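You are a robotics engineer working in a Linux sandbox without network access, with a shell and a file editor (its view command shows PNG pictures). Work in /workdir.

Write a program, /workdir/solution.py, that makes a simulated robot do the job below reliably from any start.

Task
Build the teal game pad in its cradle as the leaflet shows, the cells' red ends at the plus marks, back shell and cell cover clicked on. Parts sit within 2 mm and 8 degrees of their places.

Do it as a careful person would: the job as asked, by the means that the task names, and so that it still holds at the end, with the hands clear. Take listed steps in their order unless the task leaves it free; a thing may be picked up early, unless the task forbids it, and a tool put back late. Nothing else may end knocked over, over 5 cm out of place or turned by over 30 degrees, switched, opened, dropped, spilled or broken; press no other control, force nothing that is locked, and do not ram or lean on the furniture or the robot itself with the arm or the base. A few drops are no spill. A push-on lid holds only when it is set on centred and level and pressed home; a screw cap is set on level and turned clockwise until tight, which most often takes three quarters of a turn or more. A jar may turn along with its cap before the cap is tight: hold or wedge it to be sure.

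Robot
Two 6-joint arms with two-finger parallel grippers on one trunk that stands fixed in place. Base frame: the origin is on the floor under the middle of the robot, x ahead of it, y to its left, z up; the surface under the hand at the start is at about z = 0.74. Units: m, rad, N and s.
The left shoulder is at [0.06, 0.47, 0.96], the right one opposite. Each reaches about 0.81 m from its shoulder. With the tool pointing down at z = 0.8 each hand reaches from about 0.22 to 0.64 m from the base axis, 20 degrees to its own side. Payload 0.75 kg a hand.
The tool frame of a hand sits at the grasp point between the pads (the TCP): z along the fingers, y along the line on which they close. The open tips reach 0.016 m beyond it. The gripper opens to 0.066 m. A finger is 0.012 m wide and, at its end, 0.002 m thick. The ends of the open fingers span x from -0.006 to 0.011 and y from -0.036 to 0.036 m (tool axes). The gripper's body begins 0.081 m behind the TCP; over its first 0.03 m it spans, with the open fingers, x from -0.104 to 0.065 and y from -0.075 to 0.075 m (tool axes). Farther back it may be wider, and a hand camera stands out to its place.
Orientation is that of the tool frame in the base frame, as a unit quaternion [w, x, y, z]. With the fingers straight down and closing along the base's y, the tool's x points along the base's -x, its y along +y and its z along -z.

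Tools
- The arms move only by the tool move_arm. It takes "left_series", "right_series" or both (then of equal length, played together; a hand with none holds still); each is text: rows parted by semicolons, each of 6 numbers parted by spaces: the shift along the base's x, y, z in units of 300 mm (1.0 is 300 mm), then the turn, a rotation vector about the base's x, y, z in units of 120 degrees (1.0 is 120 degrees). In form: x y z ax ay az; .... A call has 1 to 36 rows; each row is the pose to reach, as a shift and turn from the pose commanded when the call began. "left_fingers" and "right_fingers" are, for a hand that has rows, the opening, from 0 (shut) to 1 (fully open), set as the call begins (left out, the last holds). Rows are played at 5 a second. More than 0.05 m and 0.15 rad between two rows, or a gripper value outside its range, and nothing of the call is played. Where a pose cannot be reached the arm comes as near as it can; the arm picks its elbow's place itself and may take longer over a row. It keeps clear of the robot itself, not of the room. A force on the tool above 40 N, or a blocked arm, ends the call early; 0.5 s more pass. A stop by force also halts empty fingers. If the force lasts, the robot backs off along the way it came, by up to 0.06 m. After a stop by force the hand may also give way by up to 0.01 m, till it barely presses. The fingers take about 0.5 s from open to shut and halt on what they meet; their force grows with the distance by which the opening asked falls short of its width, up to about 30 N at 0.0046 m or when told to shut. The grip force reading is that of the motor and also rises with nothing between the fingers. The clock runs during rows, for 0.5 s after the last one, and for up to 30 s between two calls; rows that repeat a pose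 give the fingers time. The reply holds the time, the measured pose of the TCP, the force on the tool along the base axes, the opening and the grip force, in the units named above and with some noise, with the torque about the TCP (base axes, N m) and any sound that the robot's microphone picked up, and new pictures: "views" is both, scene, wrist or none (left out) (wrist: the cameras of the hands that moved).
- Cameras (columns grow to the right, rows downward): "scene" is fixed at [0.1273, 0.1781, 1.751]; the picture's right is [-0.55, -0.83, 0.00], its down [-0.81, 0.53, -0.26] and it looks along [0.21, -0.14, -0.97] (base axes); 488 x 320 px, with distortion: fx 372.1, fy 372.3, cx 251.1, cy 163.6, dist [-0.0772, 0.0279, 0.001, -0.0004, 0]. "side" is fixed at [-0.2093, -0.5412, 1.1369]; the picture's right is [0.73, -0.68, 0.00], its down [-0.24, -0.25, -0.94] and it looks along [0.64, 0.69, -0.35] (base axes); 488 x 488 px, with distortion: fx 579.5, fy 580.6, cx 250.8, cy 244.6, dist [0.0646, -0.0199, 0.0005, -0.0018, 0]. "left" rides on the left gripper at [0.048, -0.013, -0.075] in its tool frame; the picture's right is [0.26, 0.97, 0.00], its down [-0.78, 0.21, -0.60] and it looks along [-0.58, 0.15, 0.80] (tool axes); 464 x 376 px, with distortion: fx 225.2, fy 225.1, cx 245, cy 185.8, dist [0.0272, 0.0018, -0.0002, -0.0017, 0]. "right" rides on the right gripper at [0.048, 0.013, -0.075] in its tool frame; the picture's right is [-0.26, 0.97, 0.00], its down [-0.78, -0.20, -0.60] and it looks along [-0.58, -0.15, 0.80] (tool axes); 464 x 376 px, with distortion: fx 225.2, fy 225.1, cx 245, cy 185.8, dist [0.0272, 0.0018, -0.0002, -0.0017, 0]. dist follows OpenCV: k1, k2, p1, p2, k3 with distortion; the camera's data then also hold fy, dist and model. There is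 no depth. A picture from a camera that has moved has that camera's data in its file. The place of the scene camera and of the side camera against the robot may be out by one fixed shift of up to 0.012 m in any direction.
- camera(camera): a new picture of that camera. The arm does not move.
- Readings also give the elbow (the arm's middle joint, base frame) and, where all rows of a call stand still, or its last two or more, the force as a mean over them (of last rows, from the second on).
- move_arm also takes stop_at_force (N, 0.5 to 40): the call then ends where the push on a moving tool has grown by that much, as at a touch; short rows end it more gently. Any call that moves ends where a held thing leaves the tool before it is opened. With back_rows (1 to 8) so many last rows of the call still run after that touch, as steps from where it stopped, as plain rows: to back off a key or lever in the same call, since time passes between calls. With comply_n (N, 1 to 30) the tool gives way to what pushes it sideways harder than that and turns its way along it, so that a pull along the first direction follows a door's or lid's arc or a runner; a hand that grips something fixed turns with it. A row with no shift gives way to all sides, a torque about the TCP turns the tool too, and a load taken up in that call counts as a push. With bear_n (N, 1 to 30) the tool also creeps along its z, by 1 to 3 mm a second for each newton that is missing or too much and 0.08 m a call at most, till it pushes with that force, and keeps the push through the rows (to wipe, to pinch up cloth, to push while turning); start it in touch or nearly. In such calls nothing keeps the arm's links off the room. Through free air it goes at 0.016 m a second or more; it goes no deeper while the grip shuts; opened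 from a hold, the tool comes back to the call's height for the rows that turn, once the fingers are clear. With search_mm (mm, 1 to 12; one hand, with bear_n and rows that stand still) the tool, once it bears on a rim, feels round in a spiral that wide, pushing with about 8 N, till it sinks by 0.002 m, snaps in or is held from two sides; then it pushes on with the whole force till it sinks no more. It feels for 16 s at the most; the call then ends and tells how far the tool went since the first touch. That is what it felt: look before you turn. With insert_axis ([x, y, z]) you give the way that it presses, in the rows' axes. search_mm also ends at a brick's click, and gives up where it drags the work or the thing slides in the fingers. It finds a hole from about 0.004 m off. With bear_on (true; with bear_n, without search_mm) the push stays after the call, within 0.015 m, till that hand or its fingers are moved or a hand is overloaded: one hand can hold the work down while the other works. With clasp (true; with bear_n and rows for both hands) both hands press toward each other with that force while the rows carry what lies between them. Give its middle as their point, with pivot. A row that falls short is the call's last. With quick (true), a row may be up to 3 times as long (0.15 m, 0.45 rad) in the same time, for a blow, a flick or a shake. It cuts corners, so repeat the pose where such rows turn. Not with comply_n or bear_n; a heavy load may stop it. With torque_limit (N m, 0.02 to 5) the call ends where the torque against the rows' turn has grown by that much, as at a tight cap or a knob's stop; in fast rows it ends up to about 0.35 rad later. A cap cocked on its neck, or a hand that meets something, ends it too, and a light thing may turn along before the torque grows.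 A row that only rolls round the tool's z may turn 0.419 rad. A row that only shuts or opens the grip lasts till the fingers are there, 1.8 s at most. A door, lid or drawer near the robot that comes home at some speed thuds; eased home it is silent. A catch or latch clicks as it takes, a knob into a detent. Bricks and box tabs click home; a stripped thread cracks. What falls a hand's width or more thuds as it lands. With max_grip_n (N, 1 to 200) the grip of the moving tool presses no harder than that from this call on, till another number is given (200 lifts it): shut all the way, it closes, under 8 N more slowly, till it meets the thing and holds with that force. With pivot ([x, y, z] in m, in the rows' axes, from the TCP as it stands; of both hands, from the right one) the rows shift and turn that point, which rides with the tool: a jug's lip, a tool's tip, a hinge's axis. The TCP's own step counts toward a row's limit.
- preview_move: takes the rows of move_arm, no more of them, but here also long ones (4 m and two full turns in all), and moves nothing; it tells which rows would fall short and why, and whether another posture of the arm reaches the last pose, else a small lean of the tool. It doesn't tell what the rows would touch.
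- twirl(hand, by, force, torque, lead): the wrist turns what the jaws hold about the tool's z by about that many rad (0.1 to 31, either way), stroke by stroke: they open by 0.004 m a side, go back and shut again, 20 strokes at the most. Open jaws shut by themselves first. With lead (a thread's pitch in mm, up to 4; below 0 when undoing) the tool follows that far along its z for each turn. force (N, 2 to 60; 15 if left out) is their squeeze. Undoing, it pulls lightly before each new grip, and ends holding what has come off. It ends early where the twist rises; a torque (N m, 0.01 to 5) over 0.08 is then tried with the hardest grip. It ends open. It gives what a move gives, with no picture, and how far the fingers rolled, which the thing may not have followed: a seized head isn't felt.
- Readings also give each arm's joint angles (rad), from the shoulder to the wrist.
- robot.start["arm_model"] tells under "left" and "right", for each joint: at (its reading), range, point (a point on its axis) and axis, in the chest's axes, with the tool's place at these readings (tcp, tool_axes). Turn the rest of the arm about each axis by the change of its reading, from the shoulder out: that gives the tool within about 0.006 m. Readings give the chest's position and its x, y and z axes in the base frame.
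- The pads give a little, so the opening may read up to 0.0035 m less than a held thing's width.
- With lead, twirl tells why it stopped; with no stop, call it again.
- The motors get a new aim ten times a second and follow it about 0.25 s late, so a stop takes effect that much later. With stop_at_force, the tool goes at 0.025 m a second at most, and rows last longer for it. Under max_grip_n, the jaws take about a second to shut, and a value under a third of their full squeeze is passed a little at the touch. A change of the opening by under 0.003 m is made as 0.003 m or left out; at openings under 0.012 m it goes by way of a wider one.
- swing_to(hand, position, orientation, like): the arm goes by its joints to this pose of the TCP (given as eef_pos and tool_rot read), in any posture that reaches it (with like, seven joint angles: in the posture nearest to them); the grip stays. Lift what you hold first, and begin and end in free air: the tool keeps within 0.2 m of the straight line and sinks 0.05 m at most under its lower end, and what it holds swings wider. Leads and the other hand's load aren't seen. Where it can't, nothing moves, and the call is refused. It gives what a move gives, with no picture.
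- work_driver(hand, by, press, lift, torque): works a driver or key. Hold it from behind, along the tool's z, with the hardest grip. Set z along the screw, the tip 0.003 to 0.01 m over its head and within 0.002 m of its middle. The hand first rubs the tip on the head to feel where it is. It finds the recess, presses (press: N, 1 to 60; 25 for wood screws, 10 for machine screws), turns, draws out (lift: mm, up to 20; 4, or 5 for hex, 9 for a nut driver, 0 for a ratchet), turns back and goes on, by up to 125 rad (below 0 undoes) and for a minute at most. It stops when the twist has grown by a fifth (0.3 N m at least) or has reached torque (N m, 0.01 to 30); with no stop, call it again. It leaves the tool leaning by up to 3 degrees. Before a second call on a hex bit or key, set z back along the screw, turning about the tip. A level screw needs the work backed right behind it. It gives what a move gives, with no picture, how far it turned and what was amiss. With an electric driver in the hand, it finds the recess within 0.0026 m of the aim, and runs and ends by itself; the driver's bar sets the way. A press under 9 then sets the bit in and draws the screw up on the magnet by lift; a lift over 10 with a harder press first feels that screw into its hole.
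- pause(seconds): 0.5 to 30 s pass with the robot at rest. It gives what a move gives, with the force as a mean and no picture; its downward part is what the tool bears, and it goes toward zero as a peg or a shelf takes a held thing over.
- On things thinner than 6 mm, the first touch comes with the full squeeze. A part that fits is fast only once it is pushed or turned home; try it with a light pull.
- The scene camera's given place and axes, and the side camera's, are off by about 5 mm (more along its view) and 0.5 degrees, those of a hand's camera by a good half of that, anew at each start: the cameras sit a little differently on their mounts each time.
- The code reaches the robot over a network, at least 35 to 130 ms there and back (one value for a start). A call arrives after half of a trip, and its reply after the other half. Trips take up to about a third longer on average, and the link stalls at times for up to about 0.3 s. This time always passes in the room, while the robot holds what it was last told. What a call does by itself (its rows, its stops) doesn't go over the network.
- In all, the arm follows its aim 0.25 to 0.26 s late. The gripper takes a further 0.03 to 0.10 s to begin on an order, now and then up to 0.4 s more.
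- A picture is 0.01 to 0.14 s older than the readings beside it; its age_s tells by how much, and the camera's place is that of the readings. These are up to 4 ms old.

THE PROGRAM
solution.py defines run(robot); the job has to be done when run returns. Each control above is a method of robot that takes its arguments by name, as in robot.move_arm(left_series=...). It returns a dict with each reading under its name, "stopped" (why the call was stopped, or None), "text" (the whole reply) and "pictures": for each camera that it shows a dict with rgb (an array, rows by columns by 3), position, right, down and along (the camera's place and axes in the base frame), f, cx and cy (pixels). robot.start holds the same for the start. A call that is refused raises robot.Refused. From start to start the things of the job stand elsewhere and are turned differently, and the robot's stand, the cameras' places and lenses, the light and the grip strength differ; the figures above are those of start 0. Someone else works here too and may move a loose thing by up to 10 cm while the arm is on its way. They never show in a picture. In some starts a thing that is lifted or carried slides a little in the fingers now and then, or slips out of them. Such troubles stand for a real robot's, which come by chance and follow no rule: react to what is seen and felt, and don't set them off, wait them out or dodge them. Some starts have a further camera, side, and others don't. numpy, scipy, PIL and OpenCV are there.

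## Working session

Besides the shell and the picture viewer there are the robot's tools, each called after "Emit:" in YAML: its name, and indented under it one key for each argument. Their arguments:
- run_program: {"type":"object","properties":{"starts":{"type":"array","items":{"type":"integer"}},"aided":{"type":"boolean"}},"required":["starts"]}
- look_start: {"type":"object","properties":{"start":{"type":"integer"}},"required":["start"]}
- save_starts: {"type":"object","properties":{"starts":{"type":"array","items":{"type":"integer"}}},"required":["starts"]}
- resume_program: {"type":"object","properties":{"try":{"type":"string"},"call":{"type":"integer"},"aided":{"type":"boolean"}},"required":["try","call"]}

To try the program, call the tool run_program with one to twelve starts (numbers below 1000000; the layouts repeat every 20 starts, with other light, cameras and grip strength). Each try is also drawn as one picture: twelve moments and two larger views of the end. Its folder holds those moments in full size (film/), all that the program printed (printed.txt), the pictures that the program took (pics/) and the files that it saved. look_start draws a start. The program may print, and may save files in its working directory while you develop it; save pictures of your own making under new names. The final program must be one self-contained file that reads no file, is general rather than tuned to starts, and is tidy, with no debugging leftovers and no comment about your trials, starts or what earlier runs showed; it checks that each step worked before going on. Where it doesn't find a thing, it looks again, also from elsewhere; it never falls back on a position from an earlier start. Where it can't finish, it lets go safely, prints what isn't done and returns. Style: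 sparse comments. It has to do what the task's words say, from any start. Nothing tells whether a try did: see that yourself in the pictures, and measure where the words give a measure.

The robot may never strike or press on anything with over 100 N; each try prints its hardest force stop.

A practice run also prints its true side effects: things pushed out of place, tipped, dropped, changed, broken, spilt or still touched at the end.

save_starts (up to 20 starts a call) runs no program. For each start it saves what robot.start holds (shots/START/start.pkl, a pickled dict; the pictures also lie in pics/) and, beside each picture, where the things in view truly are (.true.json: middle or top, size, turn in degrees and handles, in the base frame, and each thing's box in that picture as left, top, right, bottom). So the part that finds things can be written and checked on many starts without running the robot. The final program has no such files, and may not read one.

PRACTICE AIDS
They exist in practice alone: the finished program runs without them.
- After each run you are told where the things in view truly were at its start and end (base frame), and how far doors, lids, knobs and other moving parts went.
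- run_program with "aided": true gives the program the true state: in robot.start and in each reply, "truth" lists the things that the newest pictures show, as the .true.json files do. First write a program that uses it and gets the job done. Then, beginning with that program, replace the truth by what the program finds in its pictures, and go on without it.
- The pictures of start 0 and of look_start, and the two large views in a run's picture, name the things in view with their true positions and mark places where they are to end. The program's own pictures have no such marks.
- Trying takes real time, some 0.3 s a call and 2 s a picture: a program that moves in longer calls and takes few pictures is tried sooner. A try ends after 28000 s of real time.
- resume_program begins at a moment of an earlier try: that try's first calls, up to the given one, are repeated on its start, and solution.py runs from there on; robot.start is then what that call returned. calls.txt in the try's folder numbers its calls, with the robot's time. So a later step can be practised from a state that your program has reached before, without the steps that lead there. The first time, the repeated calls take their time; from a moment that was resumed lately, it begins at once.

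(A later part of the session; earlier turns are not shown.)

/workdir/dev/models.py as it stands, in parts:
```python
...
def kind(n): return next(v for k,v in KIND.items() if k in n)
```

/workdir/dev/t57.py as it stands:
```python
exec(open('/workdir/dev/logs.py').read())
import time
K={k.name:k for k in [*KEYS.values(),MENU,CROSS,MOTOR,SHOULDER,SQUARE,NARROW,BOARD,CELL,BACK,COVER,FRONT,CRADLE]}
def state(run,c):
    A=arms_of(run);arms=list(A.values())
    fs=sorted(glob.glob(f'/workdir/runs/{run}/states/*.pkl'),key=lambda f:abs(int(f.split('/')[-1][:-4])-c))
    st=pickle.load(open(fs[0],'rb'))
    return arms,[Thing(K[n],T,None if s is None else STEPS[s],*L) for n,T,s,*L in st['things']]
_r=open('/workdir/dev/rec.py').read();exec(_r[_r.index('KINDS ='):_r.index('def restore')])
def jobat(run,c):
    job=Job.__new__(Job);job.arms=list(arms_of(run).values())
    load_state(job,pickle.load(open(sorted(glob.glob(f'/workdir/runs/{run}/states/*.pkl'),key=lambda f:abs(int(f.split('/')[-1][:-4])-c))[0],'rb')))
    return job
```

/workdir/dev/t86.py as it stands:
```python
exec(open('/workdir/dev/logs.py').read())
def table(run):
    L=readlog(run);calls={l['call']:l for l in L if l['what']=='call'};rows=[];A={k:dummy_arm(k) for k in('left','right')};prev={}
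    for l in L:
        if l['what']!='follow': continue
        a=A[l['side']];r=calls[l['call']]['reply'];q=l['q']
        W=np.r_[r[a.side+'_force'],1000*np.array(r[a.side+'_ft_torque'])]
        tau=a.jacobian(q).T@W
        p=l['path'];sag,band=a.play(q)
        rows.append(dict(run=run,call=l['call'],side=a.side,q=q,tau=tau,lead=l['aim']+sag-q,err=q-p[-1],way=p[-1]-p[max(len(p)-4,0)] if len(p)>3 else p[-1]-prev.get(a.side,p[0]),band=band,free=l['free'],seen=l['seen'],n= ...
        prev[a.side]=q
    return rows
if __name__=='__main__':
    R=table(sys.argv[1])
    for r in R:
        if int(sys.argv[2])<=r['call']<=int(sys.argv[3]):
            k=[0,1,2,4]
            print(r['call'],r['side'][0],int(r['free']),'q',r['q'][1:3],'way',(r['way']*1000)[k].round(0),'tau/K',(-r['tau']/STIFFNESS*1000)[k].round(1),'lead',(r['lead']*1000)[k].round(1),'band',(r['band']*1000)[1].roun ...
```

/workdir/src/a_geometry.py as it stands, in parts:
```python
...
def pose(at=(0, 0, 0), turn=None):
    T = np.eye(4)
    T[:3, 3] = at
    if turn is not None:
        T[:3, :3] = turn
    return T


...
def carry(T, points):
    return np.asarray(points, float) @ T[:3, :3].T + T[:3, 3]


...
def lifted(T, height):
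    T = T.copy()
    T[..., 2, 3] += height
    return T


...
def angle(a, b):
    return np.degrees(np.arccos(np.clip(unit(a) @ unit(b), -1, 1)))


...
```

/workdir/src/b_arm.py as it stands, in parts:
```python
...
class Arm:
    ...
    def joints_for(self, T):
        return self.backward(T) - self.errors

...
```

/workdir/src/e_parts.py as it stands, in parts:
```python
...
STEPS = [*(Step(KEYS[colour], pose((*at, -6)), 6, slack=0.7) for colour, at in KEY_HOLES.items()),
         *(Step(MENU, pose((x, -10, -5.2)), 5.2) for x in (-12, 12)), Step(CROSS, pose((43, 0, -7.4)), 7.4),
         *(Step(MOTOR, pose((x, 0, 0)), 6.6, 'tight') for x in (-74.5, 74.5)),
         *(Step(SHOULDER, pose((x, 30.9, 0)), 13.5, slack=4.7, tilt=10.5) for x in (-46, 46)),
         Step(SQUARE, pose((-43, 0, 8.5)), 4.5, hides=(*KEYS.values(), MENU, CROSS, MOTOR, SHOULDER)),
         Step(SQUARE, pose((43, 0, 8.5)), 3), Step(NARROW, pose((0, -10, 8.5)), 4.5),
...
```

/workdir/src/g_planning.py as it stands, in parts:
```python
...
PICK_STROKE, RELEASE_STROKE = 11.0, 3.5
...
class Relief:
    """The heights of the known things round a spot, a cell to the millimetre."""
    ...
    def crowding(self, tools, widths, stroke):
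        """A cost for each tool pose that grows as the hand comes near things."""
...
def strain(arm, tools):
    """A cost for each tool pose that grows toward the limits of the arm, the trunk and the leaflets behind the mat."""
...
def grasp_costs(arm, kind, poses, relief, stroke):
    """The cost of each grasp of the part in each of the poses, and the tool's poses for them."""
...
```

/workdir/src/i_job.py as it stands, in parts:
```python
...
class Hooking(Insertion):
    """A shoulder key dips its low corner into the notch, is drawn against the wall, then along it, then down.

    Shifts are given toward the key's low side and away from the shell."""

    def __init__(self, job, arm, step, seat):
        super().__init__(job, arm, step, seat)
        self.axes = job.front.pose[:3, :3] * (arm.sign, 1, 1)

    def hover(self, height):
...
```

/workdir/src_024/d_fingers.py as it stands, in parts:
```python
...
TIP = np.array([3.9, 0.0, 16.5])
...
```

```bash
cd /workdir && for s in 533 514 519 536 503; do echo == $s; grep -E "SLIDE|CHECK|PRESS" runs/026_start$s/trace.txt | sed -E 's/shoulder key//; s/ +/ /g; s/\[ /[/g' | awk '/SLIDE/{printf "%s %s %s; ",$3,$4,$5;next}{print substr($0,1,60)}'; done; echo; grep -E "SLIDE|CHECK|PRESS|STEP|SETB|RUN|base" runs/026_start530/trace.txt | sed -E 's/shoulder key//; s/ +/ /g; s/\[ /[/g' | awk '/base/{b=$3" "$5" "$6" "$7" "$8" "$9;next}{print substr($0,1,100), (/SLIDE/?"| "b:"")}'
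```

```text
== 533
[-2.95 1.66 13.93; [-3.99 3.12 12.7; [-3.84 2.3 11.34; [-2.24 -0.71 10.63; [-2.49 -0.32 10.34; [-1.77 -0.47 9.25; [-0.46 -0.67 8.82; [-0.72 -0.27 6.19; [-0.96 -0.1 3.9; [90] CHECK 0.67 [-0.31 0.39 0.4 -6.06 0.66 -0. ] [0.68, 0.72
[-5.33 2.56 10.54; [-4.88 -3.64 12.33; [-5.13 3.44 11.91; [-4.6 1.92 9.49; [-3.18 0.83 13.19; [-0.21 1.07 9.6; [0.09 1.17 10.4; [-0.41 0.71 5.76; [-0.56 0.87 4.71; [-0.47 1.54 2.77; [155] CHECK 0.64 [-0.41 0.57 0.66 -6.13 -0.21 0.25] [0.68, 0
== 514
[-3.4 0.95 10.37; [-3.93 0.09 10.03; [-3.02 0.17 10.34; [-2.89 0.01 10.02; [-3.36 0.29 10.32; [-4.21 2.17 13.05; [-4.36 2.27 11.95; [-3.52 1.48 9.86; [-2.63 -0.07 10.44; [-1.66 0.09 10.68; [-2.46 0.05 9.81; [-1.64 0.04 9.55; [-0.59 -0.17 9.03; [-0.8 0.34 9.25; [-0.91 0.52 6.86; [-0.83 0.18 4.96; [-0.78 -0.17 3.85; [102] CHECK 0.57 [0.16 0.21 0.89 -5.77 0.32 0.07] [0.69, 0.6
[-2.12 1.67 9.26; [-1.83 0.84 7.83; [-0.07 1.03 8.; [-0.67 1.08 3.94; [124] CHECK 0.56 [-0.21 0.26 0.72 -3.24 -1.58 -1.02] [0.63, 
== 519
[-3.28 1.08 9.16; [-2.79 -0.17 9.68; [-0.39 -0.07 8.85; [-1.42 0.52 9.32; [-2.85 3.99 9.38; [-3.73 3.01 11.52; [-2.09 -0.08 9.62; [0.43 -0.18 8.69; [-0.06 0.09 4.65; [-0.07 0.38 3.49; [77] CHECK 0.6 [-0.2 0.4 1.08 -6.08 -0.34 -0.23] [0.7, 0.54,
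[-2.24 1.4 10.07; [-2.24 -0.05 9.27; [-0.11 -0.02 8.35; [-0.57 0.28 5.02; [-0.75 0.71 3.54; [97] CHECK 0.61 [-0.07 0.42 2.54 0.72 -0.11 -0.01] [0.75, 0.
[99] CHECK 0.64 [-0.21 0.14 0.76 -2.14 -0.27 0.22] [0.66, 0.
== 536
[-4.11 2.71 11.2; [-2.02 0.6 9.16; [0.21 0.73 7.64; [-0.4 0.79 3.75; [88] CHECK 0.56 [0.1 0.57 0.33 -1.37 0.04 -0.05] [0.57, 0.62
[-2.32 1.08 10.49; [-2.32 -0.04 10.7; [-1.9 0.14 8.43; [-0.13 -0.08 7.42; [-0.25 0.02 4.54; [109] CHECK 0.63 [0.11 0.14 2.85 -1.67 0.28 0.03] [0.55, 0.6
[112] CHECK 0.66 [-0.19 0.16 0.54 -0.71 -0.24 -0.09] [0.73, 
== 503
[-3.41 1.49 9.85; [-2.55 -0.1 10.85; [-1.25 -0.39 8.24; [-0.56 -0.41 7.84; [-0.79 -0.55 5.13; [-0.9 -0.44 5.07; [-1.02 -0.77 4.97; [-1.05 -0.71 4.85; [72] CHECK 0.61 [0.34 0.38 1.97 -7.65 -0.01 0.28] [0.61, 0.7
[75] CHECK 0.63 [0.18 0.19 1.65 -6.9 -0.35 0.01] [0.61, 0.72
[79] PRESS left 23.2 2.33
[86] CHECK 0.57 [0.4 0.57 1.12 -2.94 -0.36 -1.09] [0.58, 0.4
[-3.28 2.31 9.96; [-2.01 0.48 9.64; [0.11 0.43 8.75; [-0.38 0.53 4.79; [-0.38 0.69 4.37; [106] CHECK 0.67 [-0.27 0.44 0.64 -2.06 -0.29 0.14] [0.63, 0

[48] STEP left 5.07 seat lean 6.7 12.15 [349.43 61.12 745.58] width 31.7 True at [0. 3.34 10.65] 
[50] SETBACK the is not where it was 
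[53] STEP left 5.18 seat lean 5.74 12.15 [408.75 60.16 746.78] width 31.7 True at [0. 3.34 10.65] 
[60] RUN [1.06 -2.25 33.17 0.21 1.13 1.03] [-0.81 1.8 2. ] 
[61] RUN [0.11 -1.92 20.81 0.01 0.85 0.88] [-1.01 1.4 2.2 ] 
[62] RUN [-1.51 -1.66 15.5 0.15 0.36 1.17] [-1.21 2.1 1.6 ] 
[63] RUN [-3.18 1.74 17.44 -0.14 -0.13 1.33] [5.33 -8.58 0.92] 
[64] SLIDE [-2.92 2.43 11.09 0.2 0.05 1.33] [4.62 -7.18 1.41] | 0.66 [0.49 0.11 0.01 -0.02 0.02
[65] SLIDE [-2.19 -1.35 8.41 0.66 0.63 0.8 ] [2.3 -0.79 0.3 ] | 0.6 [-0.27 0.63 0.13 0.09 -0.03
[66] SLIDE [-0.56 -1.12 7.38 0.74 0.93 0.89] [-5.61 3.29 2.09] | 0.62 [0.09 0.08 -0.06 -0.05 0.01
[67] SLIDE [-0.76 -0.79 5.83 2.76 -0.57 1.17] [6.52 -6.48 3.01] | 0.62 [0.41 -0.37 -0.32 -0.02 -0.03
[68] SLIDE [-0.92 0.66 4.58 3.07 -0.51 0.77] [1.41 -2.79 4.1 ] | 0.55 [-0.35 -0.89 0.9 0.08 0.17
[73] CHECK 0.54 [0.04 0.37 0.92 0.37 0.83 -0.18] [0.48, 0.49, 0.73] 
[73] STEP right 17.98 relay lean 0.18 0.0 [489.51 -122.45 747.01] width 31.7 True at [0. 3.3 7.5] 
[86] STEP left 14.86 seat lean 24.0 26.26 [361.96 -42.29 747.1 ] width 31.7 True at [0. 6.07 9.72] 
[98] RUN [1.47 -0.92 34.47 0.13 -0.64 1.73] [3.11 -1.98 0.41] 
[99] RUN [-0.73 -1.22 24.39 0.05 -0.25 1.4 ] [5.75 -6.46 0.82] 
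[100] RUN [-2.1 -0.11 18.93 -0.16 -0.23 1.44] [8.45 -7.13 1.93] 
[101] RUN [-3.36 1.29 19.88 -0.29 -0.42 1.03] [7.55 -6.64 2.32] 
[102] SLIDE [-5.99 2.98 27.28 -5.17 5.68 -2.07] [0.61 -1.19 2.7 ] | 0.64 [0.06 -0.65 0.47 -0.11 -0.02
[103] SLIDE [-9.55 4.56 32.92 2.73 -5.61 3.43] [8.85 -7.43 3.13] | 0.59 [0.43 0.67 0.63 0.06 -0.01
[105] SLIDE [-9.72 6.79 50.37 4. -8.48 5.14] [-0.51 1.1 2.1 ] | 0.6 [0.01 0.42 -0.37 0.11 -0.
[108] RUN [-0.11 -0.69 26.88 0. -0.1 1.17] [-8.76 8.03 -2.23] 
[109] RUN [-1.56 -1.2 23.26 -0.08 -0.04 1.16] [7.45 -7.04 0.83] 
[110] RUN [-1.51 -0.76 17.64 -0.06 0.19 1.09] [8.15 -6.94 1.62] 
[111] RUN [-2.38 0.54 15.07 0.02 0.1 1.24] [8.85 -7.53 1.23] 
[112] SLIDE [-3.04 0.91 12.27 0.02 0.02 1.16] [3.03 -3.97 3.51] | 0.57 [0.05 0.03 -0.07 -0.01 0.01
[113] SLIDE [-4.16 2.37 12.33 -0.2 -0.18 1.37] [7.45 -7.23 3.53] | 0.61 [0.03 -0.04 0.24 -0.01 0.02
[114] SLIDE [-4.22 2.63 11.87 -0.14 -0.02 1.18] [-0.3 -0.58 6.7 ] | 0.6 [0.33 0.01 0.29 0. -0.
[115] SLIDE [-1.4 0.69 11.23 0.81 0.35 1.6 ] [4.01 -1.46 3.81] | 0.59 [-0.88 0.29 -0.27 0.05 -0.04
[116] SLIDE [-1.35 0.93 11.08 0.93 0.03 1.52] [4.11 -1.25 5.1 ] | 0.6 [0.05 -0.52 0.48 -0.11 0.11
[117] SLIDE [-1.69 1.8 10.37 0.82 -0.02 1.41] [7.94 -5.53 3.62] | 0.6 [-0.21 0.39 -0.1 0.11 -0.13
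[118] SLIDE [-1.71 1.9 10.95 2.03 -0.78 1.31] [-0. 0.52 5.2 ] | 0.59 [0.28 -0.02 -0.16 -0.04 0.04
[121] RUN [0.31 -1.41 27.87 0.34 -0.18 0.85] [-8.96 8.13 -2.53] 
[122] RUN [-1.57 -0.84 23.13 -0.35 0.07 1.09] [0.3 -0.4 0.6] 
[123] RUN [-0.27 -0.97 18.35 0.13 0.03 1.14] [5.13 -4.36 1.82] 
[124] RUN [-2.48 0.28 15.96 -0.07 -0.19 1.26] [8.05 -7.64 2.03] 
[125] SLIDE [-2.43 2.17 11.01 0.07 -0.18 1.25] [4.53 -4.26 2.12] | 0.59 [-0.09 -0.03 0.19 -0.02 0.02
[126] SLIDE [-0.65 1.75 11.01 0.57 0.3 1.13] [7.94 -5.14 0.42] | 0.59 [-0.74 0.25 -0.02 0.07 -0.04
[127] SLIDE [-0.52 1.87 10.42 0.59 0.05 1.57] [2.1 -0.57 5.1 ] | 0.61 [0.19 -0.22 0.08 -0.04 0.07
[128] SLIDE [-0.6 1.88 10.56 0.75 -0.04 1.66] [9.15 -7.12 4.83] | 0.6 [0.23 -0.16 0.06 -0.02 -0.02
[129] SLIDE [-4.16 1.66 15.28 1.42 -0.56 1.45] [10.77 -9.81 2.63] | 0.59 [0.07 -0.1 -0.35 0.08 -0.06
[132] RUN [-0.44 -1.61 26.3 0.19 0.34 1.69] [-10.26 8.62 -2.03] 
[133] RUN [0.08 -0.56 22.43 0.08 -0.18 1.07] [-6.44 5.85 -1.72] 
[134] RUN [-1.46 -0.31 18.62 -0.06 0.04 1.16] [8.45 -7.54 1.03] 
[135] RUN [-2.87 1.02 15.97 0.05 -0.07 1.02] [3.82 -2.87 2.01] 
[136] SLIDE [-4.34 2.55 11.25 -0.2 -0.51 1.25] [7.95 -6.64 2.32] | 0.58 [0.68 -0.36 0.16 -0.04 0.03
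[137] SLIDE [-1.79 1.78 12.43 0.62 0.4 1.46] [7.14 -5.15 0.72] | 0.56 [-1.01 0.3 -0.08 0.07 -0.1
[138] SLIDE [-1.46 1.91 10.69 0.78 0.23 1.4 ] [7.74 -5.24 1.62] | 0.59 [0.02 -0. 0.27 -0.04 0.13
[139] SLIDE [-1.5 1.85 10.43 0.84 -0.01 1.51] [-2.62 3.4 4.69] | 0.58 [0.08 -0.15 -0.02 0.02 -0.06
[140] SLIDE [-1.52 1.98 10.8 1.34 -0.38 1.43] [8.85 -6.33 3.32] | 0.59 [0.04 0.04 0.01 -0.01 0.
[143] RUN [-0.6 -1.49 27.61 0.04 -0.28 1.47] [-9.46 7.82 -2.33] 
[144] RUN [0.05 -1.71 21.74 -0.41 0.44 1.61] [7.04 -6.24 1.82] 
[145] RUN [-1.23 -0.11 19.52 -0.19 0.21 1.08] [7.75 -6.74 1.42] 
[146] RUN [-2.55 1.03 15.66 0.13 0.08 1.16] [2.72 -2.48 1.31] 
[147] SLIDE [-4.11 2.48 11.12 0.08 -0.34 1.08] [4.22 -2.86 2.41] | 0.59 [-0.05 0.12 0.19 -0.02 0.01
[148] SLIDE [-0.99 1.81 10.55 0.9 0.01 1. ] [3.31 -0.87 0.8 ] | 0.6 [-0.54 0.25 -0.13 0.09 -0.
[149] SLIDE [-0.97 2.36 9.45 0.6 -0.2 1.27] [-0.91 1.41 4.8 ] | 0.52 [0.09 -0.45 1.11 -0.2 0.1
[150] SLIDE [0.77 1.89 10.57 1.06 0.35 1.59] [6.02 -2.66 0.51] | 0.6 [0.01 1. -0.6 0.2 -0.16
[151] SLIDE [0.22 1.43 7.52 2.07 -0.3 0.8 ] [5.44 -5.75 2.02] | 0.58 [1.04 0.47 -0.26 -0.04 0.04
[152] SLIDE [1.17 3.04 6.94 0.15 2.03 0.13] [9.87 -9.82 2.54] | 0.35 [-0.05 -2.42 0.93 -0.19 0.03
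[152] SETBACK the does not go in 
[160] STEP left 17.29 seat lean 24.0 26.13 [364.48 121.66 747.1 ] width 31.7 True at [0. 5.64 10.68] 
[167] RUN [-0.79 -2.38 33.3 0.05 0.23 1.62] [-1.29 1.71 1.2 ] 
[168] RUN [-0.15 -1.09 24.2 -0.02 0.21 1.32] [-1.5 1.01 1.6 ] 
[169] RUN [-2.4 0.99 19.19 0.01 -0.4 0.97] [7.65 -7.35 1.12] 
[170] RUN [-2.21 0.27 15.26 0.21 0.09 1.23] [6.65 -6.54 1.62] 
[171] SLIDE [-3.49 2.56 11.54 -0.02 -0.26 1.08] [-3. 1.92 2.19] | 0.1 [-0.03 0.04 0.06 0.17 -0.02
[172] SLIDE [-1.99 -1.68 6.8 0.77 0.7 1.42] [-2.98 3.42 0.79] | 0.13 [-4.9 -2.95 1.18 0.18 -0.02
[173] SLIDE [0.36 -0.98 10.84 1.28 1.05 1.7 ] [2.59 -1.62 1.31] | 0.07 [-0.35 0.22 0.13 0.18 -0.01
[174] SLIDE [1.9 -2.18 0.22 2.52 0.63 1.37] [-0.8 0.8 1.6] | 0.15 [-4.34 -0.21 2.54 0.12 -0.
[180] CHECK 0.31 [-4.54 0.31 -3.46 1.62 -1.95 7.3 ] [0.52, 0.79, 0.44] 
[183] CHECK 0.49 [-4.14 -0.1 -6.71 0.58 -0.98 6.48] [0.52, 0.79, 0.44, 0.75, 0.62] 
[183] SETBACK the does not sit right 
[183] STEP left inf seat lean 1.3 10.69 [556.1 4.18 756.23] width 31.7 True at [0. 3.3 7.5] 
[183] SETBACK the cannot be reached 
[188] STEP left inf seat lean 175.06 10.69 [555.95 4.15 752.99] width 31.7 True at [0. 3.3 7.5] 
[188] SETBACK the cannot be reached 
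[193] STEP left inf seat lean 0.99 10.69 [555.84 4.83 753.55] width 31.7 True at [0. 3.3 7.5] 
[193] SETBACK the cannot be reached 
```

```bash
cd /workdir && python dev/show.py 026_start530 "[147,148,149,150,151,152,157,167]" "s=3,cols=4,half=(75,60),gam=.5,plain=True"; python dev/t86.py 026_start530 140 156 | cut -c1-40
```

```text
140 l 0 q [1.2  0.53] way [  8.  12. -17
142 l 0 q [1.19 0.52] way [ 0. -7. -2.  
143 l 1 q [1.12 0.64] way [ -4. -52.  84
144 l 1 q [1.13 0.64] way [-3. 12. -8. -
145 l 1 q [1.15 0.61] way [  2.  22. -32
146 l 1 q [1.17 0.57] way [  2.  16. -20
147 l 0 q [1.19 0.56] way [ 0.  6. -4. -
148 l 0 q [1.18 0.56] way [ 2.  0. -1. 1
149 l 0 q [1.18 0.56] way [3. 1. 0. 2.] 
150 l 0 q [1.18 0.55] way [ 2.  0. -0. 1
151 l 0 q [1.2  0.53] way [  8.  21. -34
152 l 0 q [1.21 0.5 ] way [-13.   0.   0
155 l 1 q [0.74 1.48] way [  0.  57.   4
156 l 1 q [0.76 1.48] way [  1.  17.  -5
```

View /workdir/tmp/a.png

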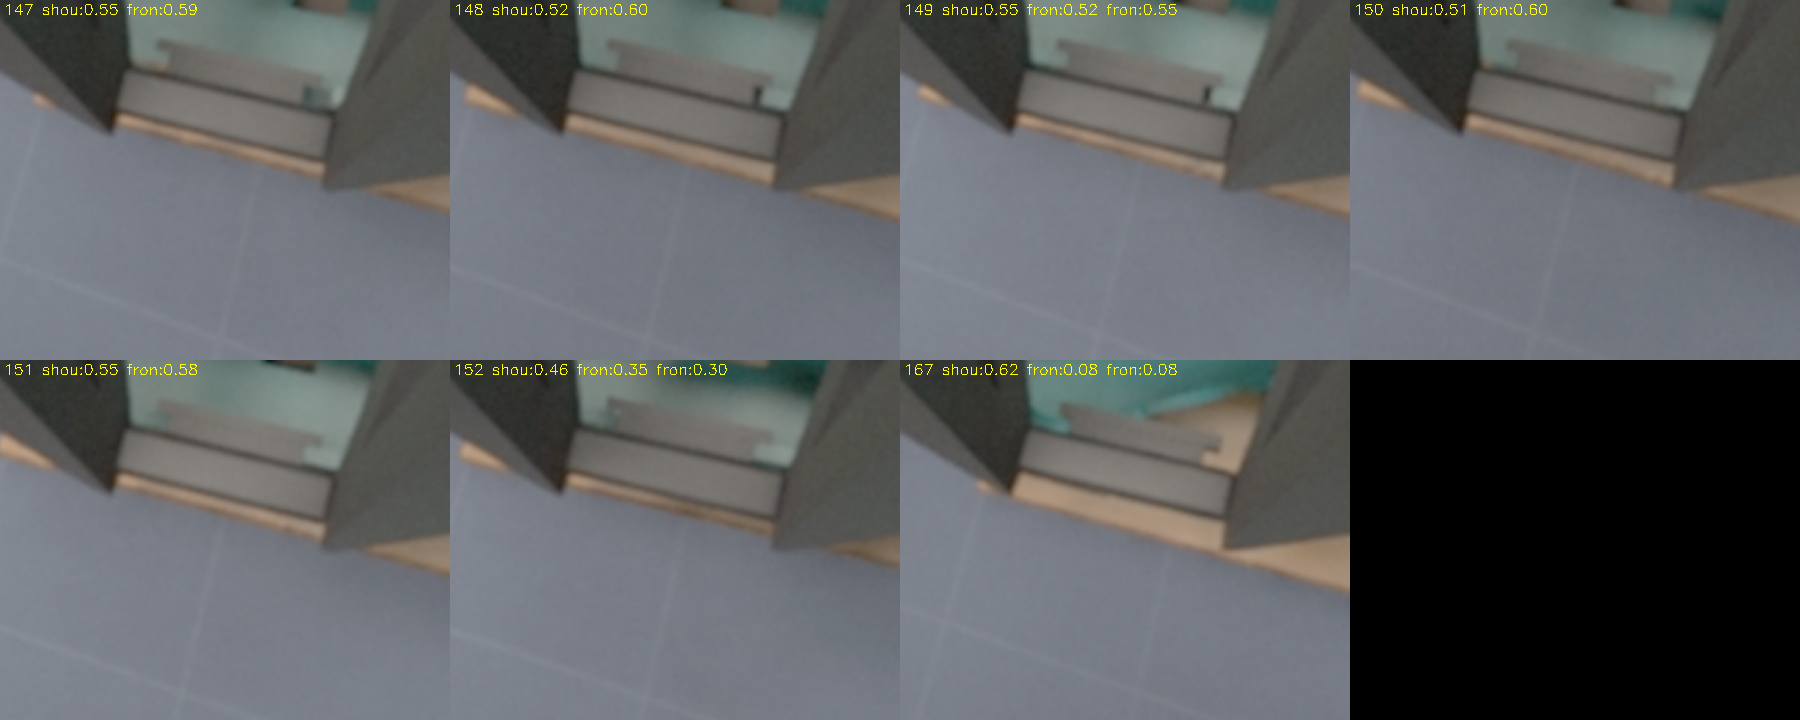

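```bash
cd /workdir && python dev/show.py 026_start530 "[111,148,151]" "s=6,cols=3,half=(55,50),gam=.5"; cp tmp/a.png tmp/b.png; python dev/show.py 026_start530 "[148,152,153,154]" "s=1,cols=4,full=True,gam=.6"; python - <<'EOF'
import cv2,numpy as np
a=cv2.imread('/workdir/tmp/a.png');b=cv2.imread('/workdir/tmp/b.png')
W=max(a.shape[1],b.shape[1])
cv2.imwrite('/workdir/tmp/a.png',np.vstack([cv2.copyMakeBorder(i,0,0,0,W-i.shape[1],0) for i in (b,a)]))
EOF
grep -E "held" runs/026_start530/trace.txt | awk -F'[][]' '$2>=94 && $2<=112' | cut -c1-90
```

```text
[97]    held 0.73 103 [0.01 0.12 0.01 0.01 0.34 0.  ]
[98]    held 0.76 104 [ 0.01 -0.02  0.03 -0.04  0.38  0.07]
[99]    held 0.73 104 [ 0.02  0.2   0.01  0.05  0.26 -0.  ]
[100]    held 0.7 104 [0.01 0.04 0.01 0.03 0.2  0.02]
[101]    held 0.68 105 [0.   0.09 0.   0.06 0.05 0.02]
[102]    held 0.68 131 [-0.01  0.03  0.01  0.06 -1.82 -0.03]
[103]    held 0.65 132 [ 0.15 -0.23  0.12 -0.02 -0.39  0.01]
[105]    held 0.6 132 [-0.08  0.09 -0.05  0.03 -0.08 -0.01]
[108]    held 0.69 132 [-0.04  0.01  0.   -0.03 -0.03  0.04]
[109]    held 0.7 132 [-0.02 -0.12  0.03 -0.02 -0.06 -0.02]
[110]    held 0.68 132 [-0.   -0.03  0.02 -0.01  0.01  0.  ]
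[111]    held 0.67 132 [-0.01  0.07  0.    0.    0.02  0.01]
[112]    held 0.66 132 [-0.01  0.1  -0.01 -0.03  0.03  0.08]
```

View /workdir/tmp/a.png

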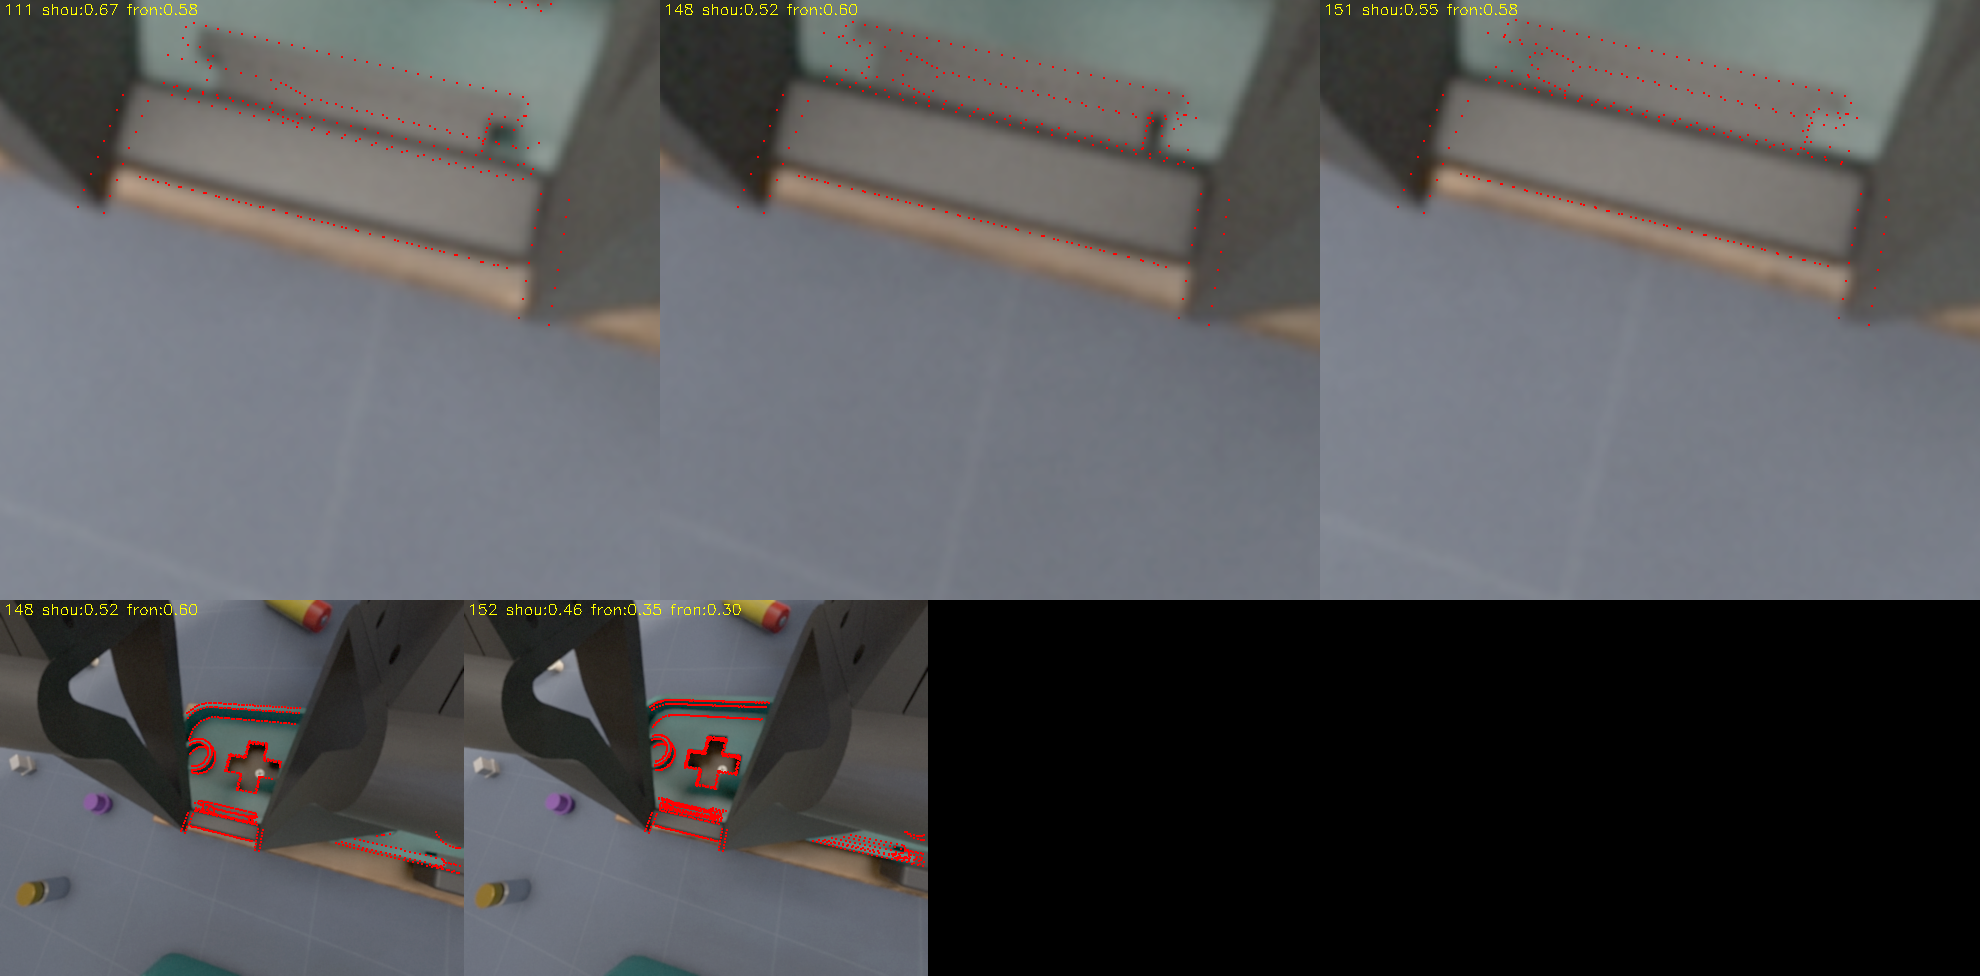

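```bash
cd /workdir && cat > dev/t89.py <<'EOF'
exec(open('/workdir/dev/t57.py').read())
job=jobat(sys.argv[1],int(sys.argv[2]));step=STEPS[int(sys.argv[3])];t=[t for t in job.things if t.kind is step.kind and not t.step][0]
others=[o for o in job.things if o is not t];G,W,own=t.kind.grasps
for a in job.arms:
    goals=step.goals(job.front.pose,a);R=Relief(others,goals[0,:3,3])
    c,tools=grasp_costs(a,t.kind,goals,R,RELEASE_STROKE);f,ft=grasp_costs(a,t.kind,t.pose@t.kind.symmetries,Relief(others,t.middle),PICK_STROKE)
    k=c.argmin(0);c=c.min(0);f=f.min(0)
    print(a.side,(a.errors*1000).round(0))
    for g in np.argsort(own+1.5*c)[:7]:
        T=tools[k[g],g]
        print('  put %.1f own %.1f pick %.1f'%(c[g],own[g],f[g]),'lean %.0f'%angle(T[:3,2],-Z),carry(G[g],TIP).round(1),W[g],'q',a.joints_for(T).round(2),'strain %.1f %.1f'%(strain(a,T[None])[0],strain(a,lifted(T[None],65))[0]),'crowd %.1f'%R.crowding(T[None],W[g:g+1],RELEASE_STROKE)[0])
EOF
python dev/t89.py 026_start530 86 10
```

```text
left [-10.   4.  -7.   4.  32. -45.]
  put 7.5 own 2.2 pick 2.9 lean 32 [0.  7.3 8. ] 31.7 q [ 0.84  1.13  0.71 -0.37  0.82  1.11] strain 1.4 1.1 crowd 2.7
  put 6.8 own 3.8 pick 2.9 lean 32 [0.  6.2 9.8] 31.7 q [ 0.84  1.12  0.72 -0.37  0.81  1.11] strain 1.2 1.0 crowd 2.1
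  put 7.5 own 2.8 pick 4.1 lean 37 [0.  6.9 9. ] 31.7 q [ 0.87  1.09  0.84 -0.55  0.71  1.29] strain 0.6 0.3 crowd 2.3
  put 6.8 own 3.8 pick 0.8 lean 26 [0.  6.1 9.7] 31.7 q [ 0.82  1.17  0.6  -0.23  0.93 -2.15] strain 2.8 3.1 crowd 2.4
  put 6.2 own 5.2 pick 2.9 lean 32 [ 0.   5.7 10.7] 31.7 q [ 0.84  1.12  0.72 -0.37  0.81  1.11] strain 1.1 0.9 crowd 1.6
  put 6.4 own 5.2 pick 0.8 lean 26 [ 0.   5.6 10.7] 31.7 q [ 0.82  1.16  0.61 -0.23  0.93 -2.15] strain 2.6 2.9 crowd 2.1
  put 7.9 own 3.0 pick 1.3 lean 32 [ 0.   3.5 10.7] 31.7 q [ 0.85  1.09  0.79 -0.39  0.78 -2.  ] strain 0.7 0.5 crowd 5.4
right [-21.  -3.  -1.  60.  16.  11.]
  put 6.0 own 5.2 pick 1.2 lean 32 [ 0.   5.7 10.7] 31.7 q [ 0.86  1.12  0.73 -0.43  0.81 -2.08] strain 1.1 0.8 crowd 3.0
  put 7.3 own 3.8 pick 2.9 lean 32 [0.  6.2 9.8] 31.7 q [ 0.85  1.15  0.67 -0.41  0.84  1.03] strain 1.8 1.4 crowd 2.1
  put 7.7 own 3.8 pick 1.2 lean 32 [0.  6.2 9.8] 31.7 q [ 0.86  1.13  0.73 -0.43  0.82 -2.08] strain 1.2 0.9 crowd 4.7
  put 7.4 own 5.2 pick 2.0 lean 37 [ 0.   5.7 10.7] 31.7 q [ 0.89  1.09  0.85 -0.62  0.71 -1.9 ] strain 0.6 0.3 crowd 4.6
  put 8.2 own 4.1 pick 1.2 lean 32 [ 0.   4.6 10.7] 31.7 q [ 0.86  1.12  0.74 -0.43  0.81 -2.08] strain 1.1 0.8 crowd 5.4
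  put 9.1 own 2.8 pick 2.9 lean 32 [0.  6.7 8.9] 31.7 q [ 0.85  1.15  0.67 -0.41  0.85  1.03] strain 1.9 1.5 crowd 3.8
  put 7.7 own 5.2 pick 2.9 lean 32 [ 0.   5.7 10.7] 31.7 q [ 0.85  1.14  0.68 -0.41  0.84  1.03] strain 1.6 1.4 crowd 2.7
```

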